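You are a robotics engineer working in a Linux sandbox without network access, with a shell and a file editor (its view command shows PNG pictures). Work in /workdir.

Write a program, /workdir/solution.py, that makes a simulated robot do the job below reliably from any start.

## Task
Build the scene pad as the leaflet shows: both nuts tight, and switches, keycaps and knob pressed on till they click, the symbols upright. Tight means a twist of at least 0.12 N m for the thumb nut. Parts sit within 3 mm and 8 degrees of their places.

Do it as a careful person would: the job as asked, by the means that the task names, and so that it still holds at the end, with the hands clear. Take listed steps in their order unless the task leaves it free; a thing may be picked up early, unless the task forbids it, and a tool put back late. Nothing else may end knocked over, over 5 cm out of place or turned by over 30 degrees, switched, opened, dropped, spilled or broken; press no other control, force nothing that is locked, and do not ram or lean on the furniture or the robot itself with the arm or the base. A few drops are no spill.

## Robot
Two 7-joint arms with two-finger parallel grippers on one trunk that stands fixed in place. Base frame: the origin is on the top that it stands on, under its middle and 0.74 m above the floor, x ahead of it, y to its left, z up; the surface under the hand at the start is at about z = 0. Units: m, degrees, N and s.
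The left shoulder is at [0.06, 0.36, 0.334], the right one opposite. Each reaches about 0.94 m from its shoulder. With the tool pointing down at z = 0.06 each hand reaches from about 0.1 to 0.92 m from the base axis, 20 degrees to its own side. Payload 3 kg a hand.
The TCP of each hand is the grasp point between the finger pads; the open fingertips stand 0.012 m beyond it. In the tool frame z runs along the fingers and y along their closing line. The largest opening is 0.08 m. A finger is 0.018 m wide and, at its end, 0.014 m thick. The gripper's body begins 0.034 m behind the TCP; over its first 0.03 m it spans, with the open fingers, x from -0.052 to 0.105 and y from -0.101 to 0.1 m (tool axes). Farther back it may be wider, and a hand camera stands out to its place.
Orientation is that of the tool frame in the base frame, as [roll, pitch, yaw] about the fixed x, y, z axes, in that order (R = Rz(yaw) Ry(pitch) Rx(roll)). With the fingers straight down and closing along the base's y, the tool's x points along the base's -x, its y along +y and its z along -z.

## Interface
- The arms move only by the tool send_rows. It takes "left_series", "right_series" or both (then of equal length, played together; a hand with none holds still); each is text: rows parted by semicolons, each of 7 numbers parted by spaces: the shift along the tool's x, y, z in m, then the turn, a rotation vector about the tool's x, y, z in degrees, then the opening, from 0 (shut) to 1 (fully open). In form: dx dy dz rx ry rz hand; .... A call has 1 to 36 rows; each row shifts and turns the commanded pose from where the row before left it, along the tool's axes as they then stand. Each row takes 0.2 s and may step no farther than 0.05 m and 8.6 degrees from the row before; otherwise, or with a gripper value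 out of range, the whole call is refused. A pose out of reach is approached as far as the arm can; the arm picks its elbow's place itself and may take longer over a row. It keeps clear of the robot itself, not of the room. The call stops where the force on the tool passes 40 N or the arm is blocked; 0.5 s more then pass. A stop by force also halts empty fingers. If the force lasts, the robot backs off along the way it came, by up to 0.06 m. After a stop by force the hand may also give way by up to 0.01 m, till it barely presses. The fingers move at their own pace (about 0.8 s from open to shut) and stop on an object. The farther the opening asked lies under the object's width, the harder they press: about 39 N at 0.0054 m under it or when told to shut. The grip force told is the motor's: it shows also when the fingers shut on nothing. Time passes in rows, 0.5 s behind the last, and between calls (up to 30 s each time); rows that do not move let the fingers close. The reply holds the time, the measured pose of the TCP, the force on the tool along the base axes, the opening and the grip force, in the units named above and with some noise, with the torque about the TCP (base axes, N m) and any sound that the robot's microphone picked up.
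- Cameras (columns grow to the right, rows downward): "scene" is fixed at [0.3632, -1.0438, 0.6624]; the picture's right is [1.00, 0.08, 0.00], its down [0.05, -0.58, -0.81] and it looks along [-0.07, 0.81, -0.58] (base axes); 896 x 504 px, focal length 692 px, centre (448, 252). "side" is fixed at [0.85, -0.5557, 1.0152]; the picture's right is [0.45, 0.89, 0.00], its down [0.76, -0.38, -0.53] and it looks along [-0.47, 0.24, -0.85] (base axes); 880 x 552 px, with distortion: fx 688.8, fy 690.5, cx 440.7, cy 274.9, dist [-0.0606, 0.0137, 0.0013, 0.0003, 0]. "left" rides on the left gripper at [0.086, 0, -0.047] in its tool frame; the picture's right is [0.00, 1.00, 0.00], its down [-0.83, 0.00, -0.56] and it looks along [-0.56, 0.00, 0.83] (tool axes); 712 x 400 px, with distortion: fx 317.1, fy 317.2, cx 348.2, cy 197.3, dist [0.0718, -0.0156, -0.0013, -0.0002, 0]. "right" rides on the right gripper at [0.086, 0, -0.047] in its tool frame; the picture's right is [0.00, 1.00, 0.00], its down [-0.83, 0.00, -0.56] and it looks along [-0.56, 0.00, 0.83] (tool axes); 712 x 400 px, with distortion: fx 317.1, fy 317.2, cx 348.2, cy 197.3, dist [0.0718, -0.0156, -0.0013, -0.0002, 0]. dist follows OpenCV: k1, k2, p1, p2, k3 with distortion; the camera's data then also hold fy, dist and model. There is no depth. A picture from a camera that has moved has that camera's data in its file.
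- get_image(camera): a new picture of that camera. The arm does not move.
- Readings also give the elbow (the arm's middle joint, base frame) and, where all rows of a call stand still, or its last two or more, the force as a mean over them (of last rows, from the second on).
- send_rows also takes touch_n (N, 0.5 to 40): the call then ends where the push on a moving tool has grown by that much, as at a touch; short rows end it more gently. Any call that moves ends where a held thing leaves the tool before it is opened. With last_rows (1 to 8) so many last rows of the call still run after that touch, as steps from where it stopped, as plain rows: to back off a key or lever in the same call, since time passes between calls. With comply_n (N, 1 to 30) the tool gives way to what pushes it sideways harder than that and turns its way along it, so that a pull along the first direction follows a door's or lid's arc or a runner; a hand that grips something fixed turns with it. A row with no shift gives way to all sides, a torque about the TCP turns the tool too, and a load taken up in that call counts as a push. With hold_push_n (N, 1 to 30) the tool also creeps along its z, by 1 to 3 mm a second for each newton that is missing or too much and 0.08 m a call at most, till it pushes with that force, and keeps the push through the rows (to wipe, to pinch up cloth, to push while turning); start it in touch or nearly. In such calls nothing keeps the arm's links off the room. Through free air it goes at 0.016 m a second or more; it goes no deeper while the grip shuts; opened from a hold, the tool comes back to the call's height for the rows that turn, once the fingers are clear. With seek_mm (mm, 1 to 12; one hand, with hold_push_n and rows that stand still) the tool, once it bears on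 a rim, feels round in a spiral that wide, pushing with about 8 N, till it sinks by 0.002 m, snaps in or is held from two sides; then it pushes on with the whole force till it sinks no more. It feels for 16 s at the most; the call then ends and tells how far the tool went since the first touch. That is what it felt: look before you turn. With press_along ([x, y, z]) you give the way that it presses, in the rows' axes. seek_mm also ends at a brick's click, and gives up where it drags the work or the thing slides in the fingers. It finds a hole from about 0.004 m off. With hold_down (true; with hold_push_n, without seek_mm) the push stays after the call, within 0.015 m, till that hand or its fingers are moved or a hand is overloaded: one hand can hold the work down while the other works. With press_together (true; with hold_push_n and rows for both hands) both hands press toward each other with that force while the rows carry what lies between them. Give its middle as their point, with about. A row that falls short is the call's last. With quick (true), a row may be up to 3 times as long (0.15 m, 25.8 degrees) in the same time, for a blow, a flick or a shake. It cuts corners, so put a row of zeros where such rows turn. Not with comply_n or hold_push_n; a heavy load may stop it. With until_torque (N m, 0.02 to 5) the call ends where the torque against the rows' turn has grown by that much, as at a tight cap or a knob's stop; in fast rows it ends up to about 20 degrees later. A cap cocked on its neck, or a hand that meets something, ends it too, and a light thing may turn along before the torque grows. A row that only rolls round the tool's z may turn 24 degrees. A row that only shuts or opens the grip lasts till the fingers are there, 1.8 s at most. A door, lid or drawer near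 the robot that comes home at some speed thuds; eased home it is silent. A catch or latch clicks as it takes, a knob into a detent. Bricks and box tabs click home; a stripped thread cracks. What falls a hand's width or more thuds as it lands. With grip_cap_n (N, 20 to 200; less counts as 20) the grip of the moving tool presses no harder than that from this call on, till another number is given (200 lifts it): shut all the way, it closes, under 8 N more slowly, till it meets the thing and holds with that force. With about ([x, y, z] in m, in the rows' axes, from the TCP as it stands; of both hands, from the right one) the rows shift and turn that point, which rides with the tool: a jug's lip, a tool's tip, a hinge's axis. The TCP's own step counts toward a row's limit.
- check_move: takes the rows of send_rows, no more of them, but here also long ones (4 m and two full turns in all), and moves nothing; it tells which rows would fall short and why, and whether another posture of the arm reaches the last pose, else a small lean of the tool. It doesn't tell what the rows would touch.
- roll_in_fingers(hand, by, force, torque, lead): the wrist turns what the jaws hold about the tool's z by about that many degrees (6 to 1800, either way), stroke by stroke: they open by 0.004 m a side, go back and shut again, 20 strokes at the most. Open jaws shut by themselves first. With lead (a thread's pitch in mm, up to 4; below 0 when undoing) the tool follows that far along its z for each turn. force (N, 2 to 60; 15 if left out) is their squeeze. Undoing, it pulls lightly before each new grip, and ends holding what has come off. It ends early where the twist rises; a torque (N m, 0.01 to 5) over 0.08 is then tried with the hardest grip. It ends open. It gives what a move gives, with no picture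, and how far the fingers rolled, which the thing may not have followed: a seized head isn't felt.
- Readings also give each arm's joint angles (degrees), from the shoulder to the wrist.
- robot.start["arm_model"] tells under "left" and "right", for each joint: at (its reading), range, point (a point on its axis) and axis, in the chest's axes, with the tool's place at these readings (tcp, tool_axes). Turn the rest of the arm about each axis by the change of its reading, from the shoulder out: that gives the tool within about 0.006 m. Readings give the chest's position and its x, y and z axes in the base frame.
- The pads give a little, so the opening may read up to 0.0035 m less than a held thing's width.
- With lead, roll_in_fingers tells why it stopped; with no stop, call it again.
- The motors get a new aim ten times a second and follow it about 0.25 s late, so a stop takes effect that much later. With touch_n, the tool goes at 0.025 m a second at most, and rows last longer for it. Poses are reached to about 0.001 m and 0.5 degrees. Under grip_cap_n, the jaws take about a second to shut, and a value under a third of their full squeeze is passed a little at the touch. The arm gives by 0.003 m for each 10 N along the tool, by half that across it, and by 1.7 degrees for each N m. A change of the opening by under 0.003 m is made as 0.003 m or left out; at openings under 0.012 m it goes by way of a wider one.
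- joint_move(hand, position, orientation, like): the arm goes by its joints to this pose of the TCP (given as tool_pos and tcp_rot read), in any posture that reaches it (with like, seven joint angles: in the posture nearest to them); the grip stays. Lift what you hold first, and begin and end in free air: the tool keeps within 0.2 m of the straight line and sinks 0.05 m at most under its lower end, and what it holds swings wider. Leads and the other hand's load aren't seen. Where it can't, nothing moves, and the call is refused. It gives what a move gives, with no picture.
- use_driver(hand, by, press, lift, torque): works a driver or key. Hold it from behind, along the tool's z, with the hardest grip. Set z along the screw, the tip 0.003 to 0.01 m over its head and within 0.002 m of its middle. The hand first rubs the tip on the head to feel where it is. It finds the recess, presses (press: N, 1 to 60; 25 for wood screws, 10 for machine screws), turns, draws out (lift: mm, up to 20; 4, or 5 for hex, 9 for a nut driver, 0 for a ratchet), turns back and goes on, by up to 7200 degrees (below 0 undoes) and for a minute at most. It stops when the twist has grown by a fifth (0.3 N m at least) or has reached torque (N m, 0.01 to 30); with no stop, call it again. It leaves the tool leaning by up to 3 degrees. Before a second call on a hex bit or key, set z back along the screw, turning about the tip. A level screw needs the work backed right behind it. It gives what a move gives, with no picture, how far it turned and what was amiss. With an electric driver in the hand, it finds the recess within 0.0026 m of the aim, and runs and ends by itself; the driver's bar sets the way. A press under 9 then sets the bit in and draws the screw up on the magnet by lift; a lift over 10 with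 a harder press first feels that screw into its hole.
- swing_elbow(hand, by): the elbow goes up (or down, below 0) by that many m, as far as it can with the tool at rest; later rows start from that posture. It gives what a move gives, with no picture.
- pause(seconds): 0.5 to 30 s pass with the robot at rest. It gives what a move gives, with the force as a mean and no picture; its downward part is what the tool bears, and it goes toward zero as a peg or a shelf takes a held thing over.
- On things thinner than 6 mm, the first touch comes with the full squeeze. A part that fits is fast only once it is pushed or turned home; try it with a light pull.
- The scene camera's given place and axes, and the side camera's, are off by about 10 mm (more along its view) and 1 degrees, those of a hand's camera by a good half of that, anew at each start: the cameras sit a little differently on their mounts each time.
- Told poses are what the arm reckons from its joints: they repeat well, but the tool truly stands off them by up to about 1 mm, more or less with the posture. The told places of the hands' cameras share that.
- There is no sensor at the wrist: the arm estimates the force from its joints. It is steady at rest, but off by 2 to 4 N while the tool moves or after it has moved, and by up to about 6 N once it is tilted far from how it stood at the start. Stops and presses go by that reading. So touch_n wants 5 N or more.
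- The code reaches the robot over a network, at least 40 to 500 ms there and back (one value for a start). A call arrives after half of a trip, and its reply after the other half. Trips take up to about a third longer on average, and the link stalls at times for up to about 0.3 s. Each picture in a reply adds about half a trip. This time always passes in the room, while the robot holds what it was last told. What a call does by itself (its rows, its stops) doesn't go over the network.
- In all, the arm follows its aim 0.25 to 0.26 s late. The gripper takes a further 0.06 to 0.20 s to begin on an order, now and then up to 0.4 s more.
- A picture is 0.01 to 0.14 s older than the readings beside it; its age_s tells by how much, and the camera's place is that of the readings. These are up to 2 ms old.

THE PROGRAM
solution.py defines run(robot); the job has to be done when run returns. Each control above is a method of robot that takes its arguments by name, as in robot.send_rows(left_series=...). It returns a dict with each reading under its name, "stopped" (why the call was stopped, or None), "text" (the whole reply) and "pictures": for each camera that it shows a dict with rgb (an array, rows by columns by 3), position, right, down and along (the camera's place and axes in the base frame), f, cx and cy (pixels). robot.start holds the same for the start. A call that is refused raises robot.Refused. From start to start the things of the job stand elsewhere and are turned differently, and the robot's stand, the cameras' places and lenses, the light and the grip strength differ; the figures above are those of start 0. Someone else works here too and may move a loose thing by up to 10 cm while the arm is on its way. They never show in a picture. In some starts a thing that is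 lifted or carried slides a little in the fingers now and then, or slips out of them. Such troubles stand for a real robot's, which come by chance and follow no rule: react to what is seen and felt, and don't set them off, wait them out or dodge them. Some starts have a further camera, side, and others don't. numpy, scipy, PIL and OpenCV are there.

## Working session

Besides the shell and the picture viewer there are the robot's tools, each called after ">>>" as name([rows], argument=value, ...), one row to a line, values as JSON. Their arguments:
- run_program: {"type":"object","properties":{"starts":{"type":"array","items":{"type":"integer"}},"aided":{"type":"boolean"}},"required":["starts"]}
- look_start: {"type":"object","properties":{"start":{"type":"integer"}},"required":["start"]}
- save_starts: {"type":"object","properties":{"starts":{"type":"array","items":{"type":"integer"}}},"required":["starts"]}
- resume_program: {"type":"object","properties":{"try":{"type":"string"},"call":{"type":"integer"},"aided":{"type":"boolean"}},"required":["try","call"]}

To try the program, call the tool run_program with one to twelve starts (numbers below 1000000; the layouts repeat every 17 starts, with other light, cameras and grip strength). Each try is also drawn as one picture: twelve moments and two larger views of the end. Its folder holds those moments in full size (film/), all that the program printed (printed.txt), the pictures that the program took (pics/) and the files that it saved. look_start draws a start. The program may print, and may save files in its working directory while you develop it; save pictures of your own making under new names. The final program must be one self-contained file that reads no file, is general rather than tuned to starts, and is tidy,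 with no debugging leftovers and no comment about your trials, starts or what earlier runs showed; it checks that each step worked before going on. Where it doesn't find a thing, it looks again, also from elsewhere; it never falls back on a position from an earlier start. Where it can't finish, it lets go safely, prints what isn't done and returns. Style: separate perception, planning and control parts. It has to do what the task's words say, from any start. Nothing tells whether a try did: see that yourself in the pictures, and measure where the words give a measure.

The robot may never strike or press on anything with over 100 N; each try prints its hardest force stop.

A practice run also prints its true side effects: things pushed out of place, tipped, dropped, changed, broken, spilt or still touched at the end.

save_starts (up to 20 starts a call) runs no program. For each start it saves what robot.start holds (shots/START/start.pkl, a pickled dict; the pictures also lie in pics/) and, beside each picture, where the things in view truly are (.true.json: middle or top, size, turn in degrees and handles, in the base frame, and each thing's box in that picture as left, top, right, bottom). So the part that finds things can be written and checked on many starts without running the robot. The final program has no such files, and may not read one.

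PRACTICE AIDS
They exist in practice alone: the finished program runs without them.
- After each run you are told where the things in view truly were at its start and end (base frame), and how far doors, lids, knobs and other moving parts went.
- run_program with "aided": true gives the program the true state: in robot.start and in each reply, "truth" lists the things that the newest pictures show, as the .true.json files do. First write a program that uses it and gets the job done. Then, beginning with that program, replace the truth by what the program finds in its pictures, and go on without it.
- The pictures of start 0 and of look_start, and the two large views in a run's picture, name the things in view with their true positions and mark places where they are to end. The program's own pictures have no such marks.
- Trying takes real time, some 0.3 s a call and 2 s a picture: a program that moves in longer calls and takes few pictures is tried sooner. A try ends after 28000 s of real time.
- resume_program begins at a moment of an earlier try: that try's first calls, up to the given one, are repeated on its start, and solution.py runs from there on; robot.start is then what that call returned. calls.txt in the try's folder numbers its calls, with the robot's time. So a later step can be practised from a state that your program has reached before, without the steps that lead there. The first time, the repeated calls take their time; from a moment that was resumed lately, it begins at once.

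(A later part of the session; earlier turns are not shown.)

View /workdir/tmp/a.png

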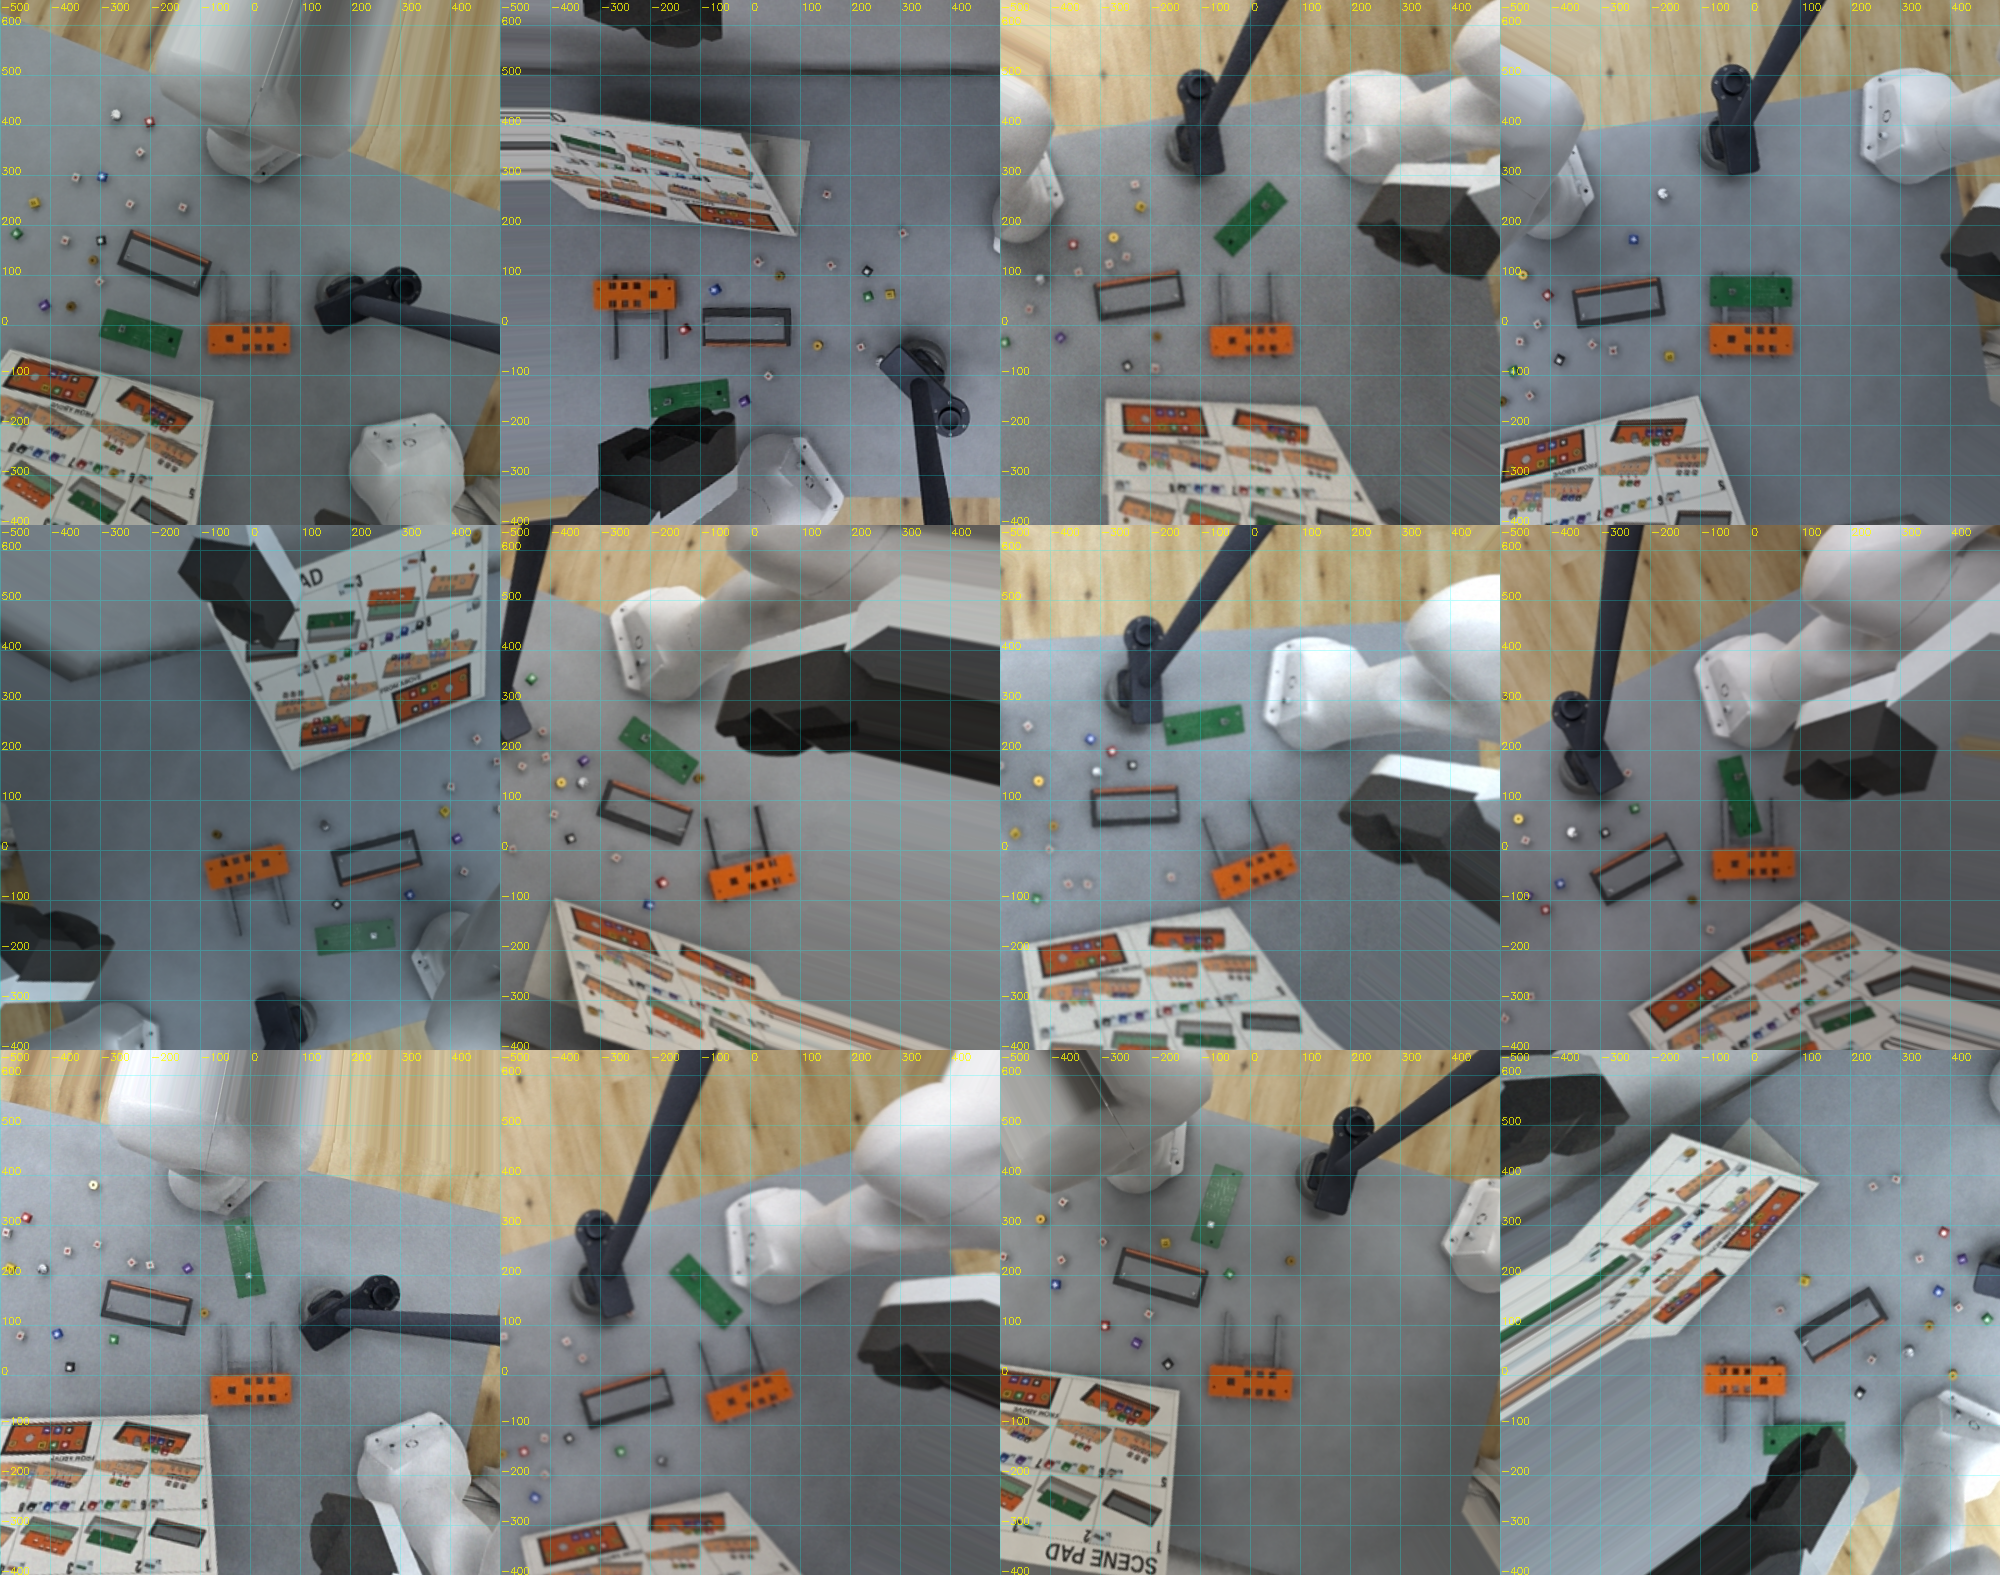

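```bash
cd /workdir; ls; ls src dev runs; wc -l src/*.py; cat build.py
```

```text
build.py
dev
pics
runs
shots
solution.py
src
start0
tmp
dev:
base0.py
base4.pkl
cal1.py
cal2.py
cal3.py
cal4.pkl
cal4.py
cal9.pkl
core0.py
geo.py
kin0.py
lib.py
mont.py
rooms.pkl
show.py
t_kin.py
t_room.py
t_spot.py
truth.py
x1.py
x10.py
x2.py
x3.py
x4.py
x5.py
x6.py
x7.py
x8.py
x9.py
x_hand.py
x_log.py
y1.py

runs:
002_start9
003_start4
004_start4
005_start9
006_start9
007_start0
008_start0
009_start0
010_start0
011_start0
012_start0
013_start0
014_start0
015_start0
016_start0
017_start0
018_start0
019_start0
020_start0
021_start0
022_start0
022_start1
022_start10
022_start11
022_start2
022_start3
022_start4
022_start5
022_start6
022_start7
022_start8
022_start9
023_start0
023_start1
023_start10
023_start11
023_start12
023_start13
023_start15
023_start2
023_start4
023_start6
023_start8
023_start9

src:
a_head.py
b_sight.py
c_shapes.py
c_spot.py
d_kin.py
e_room.py
f_grasp.py
g_hand.py
  120 src/a_head.py
  218 src/b_sight.py
   77 src/c_shapes.py
   69 src/c_spot.py
  106 src/d_kin.py
  128 src/e_room.py
   19 src/f_grasp.py
  120 src/g_hand.py
  857 total
import glob, sys
files = sorted(glob.glob('/workdir/src/*.py')) + ['/workdir/dev/' + a for a in sys.argv[1:]]
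text = ''.join(open(f).read() for f in files)
compile(text, 'solution.py', 'exec')
open('/workdir/solution.py', 'w').write(text)
print(len(text.splitlines()), 'lines')
```

```bash
cd /workdir; cat src/a_head.py src/b_sight.py
```

```text
"""Builds the scene pad with two arms, guided by the hand cameras.

The file has five parts: the product and rigid motions, perception, planning, control, and the job.
Lengths are in m and angles in degrees; poses are 4x4 matrices in the base frame unless named otherwise.
"""
import itertools
from collections import namedtuple
from dataclasses import dataclass, field
from functools import cached_property, partial

import cv2
import numpy as np
from numpy.linalg import inv, norm
from scipy.ndimage import gaussian_filter1d
from scipy.spatial import ConvexHull
from scipy.spatial.distance import cdist
from scipy.spatial.transform import Rotation

MM = 1e-3
SIDES = ("left", "right")

# ======================================================================================================
# The product. Pad frame: origin on the table under the base's middle, x to the right and y to the back
# as the leaflet's view from above shows it (the orange stripe is at the front).
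# ======================================================================================================

DECK_Z = 14 * MM
BOARD_THICK = 1.6 * MM
PLATE_THICK = 5 * MM
PLATE_Z = DECK_Z + BOARD_THICK + PLATE_THICK
SHEET = (160 * MM, 58 * MM)                                 # length and width of both board and plate
STUDS = [(-70 * MM, 12 * MM), (70 * MM, 12 * MM)]
STUD_TOP = 34 * MM
SHAFT = (38 * MM, 0.0)
SHAFT_TOP = 37 * MM
KEYS = {
    "record": (-42 * MM, 17.5 * MM), "play": (-18 * MM, 17.5 * MM), "pause": (6 * MM, 17.5 * MM),
    "stop": (-42 * MM, -17.5 * MM), "plus": (-18 * MM, -17.5 * MM), "minus": (6 * MM, -17.5 * MM),
}
SWITCH_Z = PLATE_Z - 5 * MM                                 # underside of a switch that is home
LEAFLET_WIDTH, LEAFLET_HEIGHT, LEAFLET_LEAN, LEAFLET_DEPTH = 0.42, 0.265, 0.134, 0.193


# ======================================================================================================
# Rigid motions
# ======================================================================================================

def frame(position=(0.0, 0.0, 0.0), rotation=np.eye(3)):
    pose = np.eye(4)
    pose[:3, :3], pose[:3, 3] = rotation, position
    return pose


def shift(x=0.0, y=0.0, z=0.0):
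    return frame((x, y, z))


def turn(axis, degrees):
    """Rotation about "x", "y" or "z"; an array of angles gives an array of poses."""
    angle = np.radians(degrees)
    i, j = {"x": (1, 2), "y": (2, 0), "z": (0, 1)}[axis]
    pose = np.tile(np.eye(4), np.shape(angle) + (1, 1))
    pose[..., i, i] = pose[..., j, j] = np.cos(angle)
    pose[..., j, i], pose[..., i, j] = np.sin(angle), -np.sin(angle)
    return pose


def level(x, y, z=0.0, yaw=0.0):
    return shift(x, y, z) @ turn("z", yaw)


def twist(step):
    """The pose of a shift and a rotation vector, as six numbers."""
    return frame(step[:3], cv2.Rodrigues(np.radians(np.asarray(step[3:6], float)))[0])


def untwist(pose):
    return np.r_[pose[:3, 3], Rotation.from_matrix(pose[:3, :3]).as_rotvec(degrees=True)]


def blend(a, b, share):
    return a @ twist(share * untwist(inv(a) @ b))


def apply(pose, points):
    return np.asarray(points) @ pose[:3, :3].T + pose[:3, 3]


def place_of(pose):
    return pose[:3, 3]


def yaw_of(pose):
    return np.degrees(np.arctan2(pose[1, 0], pose[0, 0]))


def tilt_of(pose):
    return np.degrees(np.arccos(min(1.0, abs(pose[2, 2]))))


def apart(a, b):
    """Level distance between two poses."""
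    return norm(a[:2, 3] - b[:2, 3])


def raised(pose, height):
    return shift(z=height) @ pose


def wrap(degrees, period=360):
    return (degrees + period / 2) % period - period / 2


def unit(vectors):
    return vectors / (norm(vectors, axis=-1, keepdims=True) + 1e-12)


DOWN = turn("y", 180)                                       # fingers down, the camera looking along +x
FINGERTIP = 12.4 * MM                                       # how far the fingers reach beyond the TCP
FULL_OPENING = 0.08


# ======================================================================================================
# Perception: pictures, and models of edges that are fitted to them
# ======================================================================================================

class View:
    """One picture with its lens, the told pose of its camera and the correction of that pose."""

    def __init__(self, picture, fix=np.eye(4), tool=None):
        self.rgb = picture["rgb"].astype(np.float32)
        axes = np.column_stack([picture["right"], picture["down"], picture["along"]])
        self.told = frame(picture["position"], Rotation.from_matrix(axes).as_matrix())
        self.fix, self.tool = fix, tool
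        self.lens = np.array([[picture["f"], 0, picture["cx"]], [0, picture.get("fy", picture["f"]), picture["cy"]],
                              [0, 0, 1]], float)
        self.distortion = np.array(picture.get("dist", np.zeros(5)), float)
        self.hidden = np.zeros(self.rgb.shape[:2], np.uint8)

    @property
    def camera(self):
        return self.told @ self.fix

    def pixels(self, points):
        """Pixels of points given in the camera's frame."""
        x, y = np.moveaxis(points[..., :2] / np.maximum(points[..., 2:], MM), -1, 0)
        k1, k2, p1, p2, k3 = self.distortion
        r2 = np.minimum(x * x + y * y, 2.5)
        gain = 1 + r2 * (k1 + r2 * (k2 + r2 * k3))
        bent = np.stack([x * gain + 2 * p1 * x * y + p2 * (r2 + 2 * x * x),
                         y * gain + p1 * (r2 + 2 * y * y) + 2 * p2 * x * y], -1)
        return bent * np.diag(self.lens)[:2] + self.lens[:2, 2]

    def project(self, points):
        return self.pixels(apply(inv(self.camera), points))

    def sample(self, pixels, image=None):
        pixels = pixels.astype(np.float32)
        return cv2.remap(self.rgb if image is None else image, pixels[..., 0], pixels[..., 1], cv2.INTER_LINEAR,
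                         borderMode=cv2.BORDER_REPLICATE)

    def shows(self, pixels, margin=4):
        size = np.array(self.hidden.shape[::-1])
        inside = ((pixels > margin) & (pixels < size - 1 - margin)).all(-1)
        u, v = np.moveaxis(np.clip(pixels, 0, size - 1).astype(int), -1, 0)
        return inside & (self.hidden[v, u] == 0)

    def hide(self, corners, margin=3):
        """Marks what a convex body, given in the base frame, covers."""
        hull = cv2.convexHull(np.round(np.clip(self.project(corners), -5000, 5000)).astype(np.int32))
        cv2.fillConvexPoly(self.hidden, hull, 1)
        cv2.polylines(self.hidden, [hull], True, 1, 2 * margin)

    @cached_property
    def rays(self):
        """Directions, in the camera's frame, of every fourth pixel each way."""
        height, width = self.hidden.shape
        pixels = np.stack(np.meshgrid(np.arange(1.5, width, 4), np.arange(1.5, height, 4)), -1)
        flat = cv2.undistortPoints(pixels.reshape(-1, 1, 2), self.lens, self.distortion).reshape(pixels.shape)
        return unit(np.dstack([flat, np.ones(flat.shape[:2])]))

    def hide_balls(self, balls, margin):
        middles, radii = apply(inv(self.camera), balls[:, :3]), balls[:, 3] + margin
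        distances = norm(middles, axis=1)
        outside = distances > radii
        covered = self.rays @ unit(middles[outside]).T > np.sqrt(1 - (radii / distances)[outside] ** 2)
        self.hidden |= cv2.resize(covered.any(-1).astype(np.uint8), self.hidden.shape[::-1])

    def plan(self, image, points):
        """The image's values at points of the room, and zero where the view doesn't show them."""
        local = apply(inv(self.camera), points)
        pixels = self.pixels(local)
        shown = self.shows(pixels) & (local[..., 2] > 0.02)
        return self.sample(pixels, image) * shown.reshape(shown.shape + (1,) * (image.ndim - 2))

    @cached_property
    def tints(self):
        """For each pixel, against the table's grey: how much lighter, redder than green and yellower than blue."""
        small = self.rgb[2::4, 2::4]
        rays = self.rays @ self.camera[:3, :3].T
        spots = place_of(self.camera) + rays * (self.camera[2, 3] / np.maximum(-rays[..., 2:], 1e-3))
        grey = (np.ptp(small, axis=2) < 0.25 * small.mean(2)) & (small.mean(2) > 55) & (self.hidden[2::4, 2::4] == 0)
        near = grey & (np.abs(spots[..., :2] - (0.25, 0)) < (0.2, 0.4)).all(-1)
        table = np.median(small[near if near.sum() > 300 else grey if grey.any() else ...].reshape(-1, 3), 0)
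        mix = np.array([[1 / 3, 1 / 3, 1 / 3], [1, -1, 0], [0.5, 0.5, -1]])
        return (np.log((self.rgb + 15) / (table + 15)) @ mix.T).astype(np.float32)


# Points on edges, the edges' directions, points on their inner side, and the colour direction in which the
# inner side exceeds the outer.
Edges = namedtuple("Edges", "at along inner hue")

LIGHT = np.ones(3) / 3
DARK = -LIGHT
RED, GREEN, BLUE = np.array([1, -0.5, -0.5]), np.array([-1, 1, 0]), np.array([-1, 0, 1])
ORANGE, YELLOW = -BLUE, np.array([0.5, 0.5, -1])


def join(*sets):
    return Edges(*(np.concatenate(column) for column in zip(*sets)))


def pick(edges, which):
    return Edges(*(column[which] for column in edges))


def moved(pose, edges):
    return Edges(apply(pose, edges.at), edges.along @ pose[:3, :3].T, apply(pose, edges.inner), edges.hue)


def rectangle(length, width, x=0.0, y=0.0, z=0.0):
    """Corners, counterclockwise; the measures are in mm as in all shapes below."""
    return (np.array([[-1, -1, 0], [1, -1, 0], [1, 1, 0], [-1, 1, 0]]) * [length / 2, width / 2, 0] + [x, y, z]) * MM


def square(side, x=0.0, y=0.0, z=0.0):
    return rectangle(side, side, x, y, z)


def circle(diameter, x=0.0, y=0.0, z=0.0, count=20):
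    angle = (np.arange(count) + 0.5) * 2 * np.pi / count
    return (np.c_[np.cos(angle), np.sin(angle), 0 * angle] * diameter / 2 / np.cos(np.pi / count) + [x, y, z]) * MM


def strokes(starts, ends, inner, hue, spacing):
    counts = np.maximum(1, np.round(norm(ends - starts, axis=1) / (spacing * MM))).astype(int)
    k = np.repeat(np.arange(len(starts)), counts)
    share = (np.arange(len(k)) - (np.cumsum(counts) - counts)[k] + 0.5) / counts[k]
    return Edges(starts[k] + share[:, None] * (ends - starts)[k], unit(ends - starts)[k],
                 np.broadcast_to(inner, starts.shape)[k], np.tile(np.array(hue, float), (len(k), 1)))


def outline(corners, hue, spacing, eye=None, inset=0.0):
    """Sides of a level polygon with its inside to the left; with an eye, only those that hide their wall."""
    starts, ends = corners, np.roll(corners, -1, 0)
    along = unit(ends - starts)
    left = np.cross([0, 0, 1.0], along)
    keep = np.ones(len(starts), bool) if eye is None else ((eye - starts) * left).sum(1) > 0
    return strokes((starts + inset * MM * along)[keep], (ends - inset * MM * along)[keep],
                   ((starts + ends) / 2 + MM * left)[keep], hue, spacing)


def silhouette(low, top, hue, spacing, eye, foot=True):
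    """Outline of the convex body between two level polygons, as the eye above it sees it."""
    next_low, next_top = np.roll(low, -1, 0), np.roll(top, -1, 0)
    seen = (np.cross(next_low - low, top - low) * (eye - low)).sum(1) > 0
    flank = seen != np.roll(seen, 1)
    return strokes(np.concatenate([low[seen & foot], top[~seen], low[flank]]),
                   np.concatenate([next_low[seen & foot], next_top[~seen], top[flank]]),
                   (low.mean(0) + top.mean(0)) / 2, hue, spacing)


def in_picture(view, edges):
    """Those of the edges (in the camera's frame) that the view shows, with their pixels and outward normals."""
    pixels = view.pixels(edges.at)
    normals = unit((view.pixels(edges.at + 0.1 * MM * edges.along) - pixels)[:, ::-1] * [1, -1])
    normals *= np.sign(((pixels - view.pixels(edges.inner)) * normals).sum(1))[:, None]
    shown = view.shows(pixels) & (edges.at[:, 2] > 0.02)
    return shown, pixels[shown], normals[shown]


def trace(view, pixels, normals, hues, reach):
    """Offset and strength of the steepest colour step along each normal."""
    if not len(pixels):
        return np.zeros(0), np.zeros(0)
    offsets = np.arange(-reach - 2, reach + 2.01, 0.25)
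    profile = np.einsum("nsc,nc->ns", view.sample(pixels[:, None] + offsets[:, None] * normals[:, None]), hues)
    slope = -4 * gaussian_filter1d(profile, 2.5, axis=1, order=1)[:, 7:-7]
    before, here, after = slope[:, :-2], slope[:, 1:-1], slope[:, 2:]
    peaks = np.where((here >= before) & (here > after), here, 0)
    best = (np.arange(len(pixels)), peaks.argmax(1))
    fine = 0.125 * (before - after)[best] / np.minimum((before - 2 * here + after)[best], -1e-6)
    return offsets[8:-8][best[1]] + np.clip(fine, -0.125, 0.125), peaks[best]


Fit = namedtuple("Fit", "values support count")
FAINT = 3.0                                                 # grey levels a pixel: weaker steps are no edges


def adjust(shape, views, in_camera, spreads, reaches):
    """Finds the values for which in_camera(view, values) lays the shape on the edges in the views.

    The values start at zero and are expected within their spreads; the search narrows through the reaches
    (pixels). The support is the share of the visible edge points that lie on an edge in the end.
    """
    spreads = np.asarray(spreads, float)
    values = np.zeros(len(spreads))
    for reach in reaches:
        misses, slopes, count = [], [], 0
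        for view in views:
            pose = in_camera(view, values * spreads)
            edges = shape(place_of(inv(pose)))
            shown, pixels, normals = in_picture(view, moved(pose, edges))
            offsets, strengths = trace(view, pixels, normals, edges.hue[shown], reach)
            found, count = strengths > FAINT, count + len(pixels)
            nudged = [view.pixels(apply(in_camera(view, (values + 1e-4 * step) * spreads), edges.at[shown][found]))
                      for step in np.eye(len(values))]
            slopes.append(((nudged - pixels[found]) * normals[found]).sum(-1).T / 1e-4)
            misses.append(-offsets[found])
        misses, slopes = np.concatenate(misses), np.concatenate(slopes)
        step = np.zeros(len(values))
        for _ in range(8):
            weights = 4 / (1 + ((misses + slopes @ step) / (0.15 * reach + 0.05)) ** 2)
            step = -np.linalg.solve(slopes.T @ (slopes * weights[:, None]) + np.eye(len(values)),
                                    slopes.T @ (weights * misses) + values)
        values += step
    return Fit(values * spreads, (np.abs(misses + slopes @ step) < 0.6).sum() / max(count, 1), count)


Sighting = namedtuple("Sighting", "pose support count")
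ON_TABLE = (3 * MM, 3 * MM, 0.7 * MM, 0.1, 0.1, 5)
ANYHOW = (3 * MM, 3 * MM, 3 * MM, 3, 3, 3)


def settle(shape, views, guess, spreads=ON_TABLE, reaches=(5, 4, 3, 2, 1.5)):
    """The pose near the guess at which the shape fits the views."""
    fit = adjust(shape, views, lambda view, step: inv(view.camera) @ guess @ twist(step), spreads, reaches)
    return Sighting(guess @ twist(fit.values), fit.support, fit.count)
```

```bash
cd /workdir; cat src/c_shapes.py src/c_spot.py
```

```text
# ------------------------------------------------------------------------------------------------------
# The things' edges as an eye sees them, in frames with the origin under each thing's middle
# ------------------------------------------------------------------------------------------------------

def stud_edges(eye):
    return join(*(silhouette(circle(5, x / MM, y / MM, 22, 8), circle(5, x / MM, y / MM, 33.5, 8), LIGHT, 3, eye, False)
                  for x, y in STUDS))


def base_edges(eye):
    return join(outline(rectangle(175.3, 75.7, z=7.4), DARK, 4, eye, 4),
                outline(rectangle(155.7, 43.9, z=14), LIGHT, 4, eye, 1),
                outline(rectangle(160.1, 4.3, y=-34.4, z=8.7), ORANGE, 4))


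def leaflet_corners(pose):
    half, depth = LEAFLET_WIDTH / 2, LEAFLET_DEPTH
    return apply(pose, [(x, y, z) for x in (-half, half) for y, z in ((0, 0), (depth, 0), (LEAFLET_LEAN, LEAFLET_HEIGHT))])


def leaflet_edges(eye):
    face = leaflet_corners(np.eye(4))[[0, 3, 5, 2]]
    return strokes(face, np.roll(face, -1, 0), face.mean(0), LIGHT, 12)


def sheet_edges(thickness, hue, eye):
    edges = silhouette(rectangle(160, 58), rectangle(160, 58, z=thickness), hue, 4, eye)
    return pick(edges, (np.abs(edges.at[:, :2]) < np.array(SHEET) / 2 - 4 * MM).any(1))


def board_edges(eye):
    holes = [outline(circle(6, x / MM, y / MM, 1.6, 10)[::-1], GREEN, 3, eye) for x, y in STUDS]
    encoder = silhouette(square(12, 38, 0, 1.6), square(12, 38, 0, 8), -GREEN, 3, eye)
    return join(sheet_edges(1.6, GREEN, eye), encoder, *holes)


def plate_edges(eye):
    holes = [outline(square(14.1, x / MM, y / MM, 5)[::-1], ORANGE, 3, eye, 1.5) for x, y in KEYS.values()]
    holes += [outline(circle(5.5, x / MM, y / MM, 5, 10)[::-1], ORANGE, 3, eye) for x, y in STUDS]
    return join(sheet_edges(5, ORANGE, eye), outline(square(15.2, 38, 0, 5)[::-1], ORANGE, 3, eye, 1.5), *holes)


def nut_edges(eye):
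    return join(silhouette(circle(17.6, z=2.2), circle(17.6, z=11), YELLOW, 3, eye),
                outline(circle(5.5, z=11, count=10), DARK, 3))


def switch_edges(eye):
    return join(outline(square(12.8, z=11.3), LIGHT, 1.5, inset=1),
                outline(square(6.6, z=11.4)[::-1], -RED, 1.5, eye, 0.6),
                outline(square(15.6, z=5)[::-1], DARK, 1.5, eye, 1.5),
                outline(square(13.9)[::-1], LIGHT, 1.5, eye, 1.5))


PLUS = np.array([(x * c - y * s, x * s + y * c, 10) for c, s in ((1, 0), (0, 1), (-1, 0), (0, -1))
                 for x, y in ((5, -1.5), (5, 1.5), (1.5, 1.5))]) * MM
# For each cap: the hue of its body against grey, the hue of its symbol against its body, and the symbol.
CAP_LOOKS = {
    "record": (RED, (0, 0.5, 0.5), [circle(8.8, z=10, count=16)]),
    "play": (GREEN, LIGHT, [np.array([(-3, -4.7, 10), (5.6, 0, 10), (-3, 4.7, 10)]) * MM]),
    "pause": (YELLOW, DARK, [rectangle(2.5, 8.6, x, z=10) for x in (-2.3, 2.3)]),
    "stop": (DARK, LIGHT, [square(7.7, z=10)]),
    "plus": (BLUE, LIGHT, [PLUS]),
    "minus": (-GREEN / 2 + BLUE * 0.8, LIGHT, [rectangle(10, 3, z=10)]),
}


def cap_edges(name, eye):
    body, ink, symbol = CAP_LOOKS[name]
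    return join(silhouette(square(17.6), square(15.2, z=9.4), body, 1.5, eye),
                *(outline(corners, ink, 1.3, inset=0.5) for corners in symbol))


def knob_edges(eye):
    return silhouette(circle(20), circle(20, z=16), DARK, 3, eye)


# ------------------------------------------------------------------------------------------------------
# Finding things without knowing where they are
# ------------------------------------------------------------------------------------------------------

def ramp(values, low, high):
    return np.clip((values - low) / (high - low), 0, 1).astype(np.float32)


def colour_maps(view):
    light, red, yellow = np.moveaxis(view.tints, -1, 0)
    brightest = cv2.dilate(light, np.ones((9, 9)))
    busy = cv2.blur(brightest - cv2.erode(light, np.ones((9, 9))), (15, 15))
    return {"orange": ramp(red, 0.2, 0.45) * ramp(yellow, 0.3, 0.6),
            "green": ramp(-red, 0.1, 0.3),
            "dark": ramp(-light, 0.25, 0.55) * ramp(np.abs(red), 0.35, 0.2),
            "print": ramp(cv2.blur(brightest, (15, 15)), 0.02, 0.15) * ramp(busy, 0.2, 0.45)}


def patch(length, width, x=0.0, y=0.0, z=0.0, rim=None):
    """Points that fill a level rectangle, or only its rim; in mm."""
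    points = np.stack(np.meshgrid(np.linspace(-0.5, 0.5, 41) * length, np.linspace(-0.5, 0.5, 21) * width, 0), -1)
    points = points.reshape(-1, 3)
    if rim:
        points = points[(np.abs(points[:, :2]) >= np.array([length, width]) / 2 - rim).any(1)]
    return (points + [x, y, z]) * MM


def sheet_stencil(colour, height):
    return [(colour, 1, patch(152, 52, z=height)), (colour, -1, patch(184, 80, z=height, rim=5))]


# Stencils: the colour to look for, whether it speaks for or against the thing, and where.
BASE_STENCIL = [("dark", 0.8, patch(170, 70, y=1, z=8, rim=6)), ("orange", 0.8, patch(150, 1, y=-34.4, z=8)),
                ("dark", -1, patch(198, 98, z=8, rim=4))]
LEAFLET_STENCIL = (
    [("print", 0.25, patch(400, 20, y=share * LEAFLET_LEAN / MM, z=share * LEAFLET_HEIGHT / MM))
     for share in (0.1, 0.35, 0.6, 0.85)]
    + [("print", -0.4, patch(400, 20, y=-40))]
    + [("print", -0.2, patch(20, 20, x, 0.35 * LEAFLET_LEAN / MM, 0.35 * LEAFLET_HEIGHT / MM)) for x in (-245, 245)])


def ground(middle, half, cell):
    """A square grid of points on the table."""
    steps = np.arange(-half, half, cell)
    return np.stack(np.meshgrid(steps + middle[0], steps + middle[1], 0), -1)[:, :, 0]


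def best_match(views, stencil, middle, half, cell, yaws):
    """The level pose within the square at which the stencil suits the views best, and its score (about 1)."""
    grid, maps = ground(middle, half, cell), [colour_maps(view) for view in views]
    layers = []
    for colour, _, points in stencil:
        spots = grid + [0, 0, points[0, 2]]
        seen = sum(view.plan(np.ones(view.hidden.shape, np.float32), spots) for view in views)
        layers.append(sum(view.plan(own[colour], spots) for view, own in zip(views, maps)) / np.maximum(seen, 1))
    reach = int(max(norm(points[:, :2], axis=1).max() for _, _, points in stencil) / cell) + 1
    best, best_score = None, -np.inf
    for yaw in yaws:
        score = 0
        for layer, (_, weight, points) in zip(layers, stencil):
            kernel = np.zeros((2 * reach + 1,) * 2, np.float32)
            columns, rows = np.round(apply(turn("z", yaw), points)[:, :2] / cell).astype(int).T + reach
            np.add.at(kernel, (rows, columns), weight / len(points))
            score = score + cv2.filter2D(layer, -1, kernel, borderType=cv2.BORDER_CONSTANT)
        if score.max() > best_score:
            best, best_score = level(*grid[np.unravel_index(score.argmax(), score.shape)], yaw), score.max()
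    return best, best_score
```

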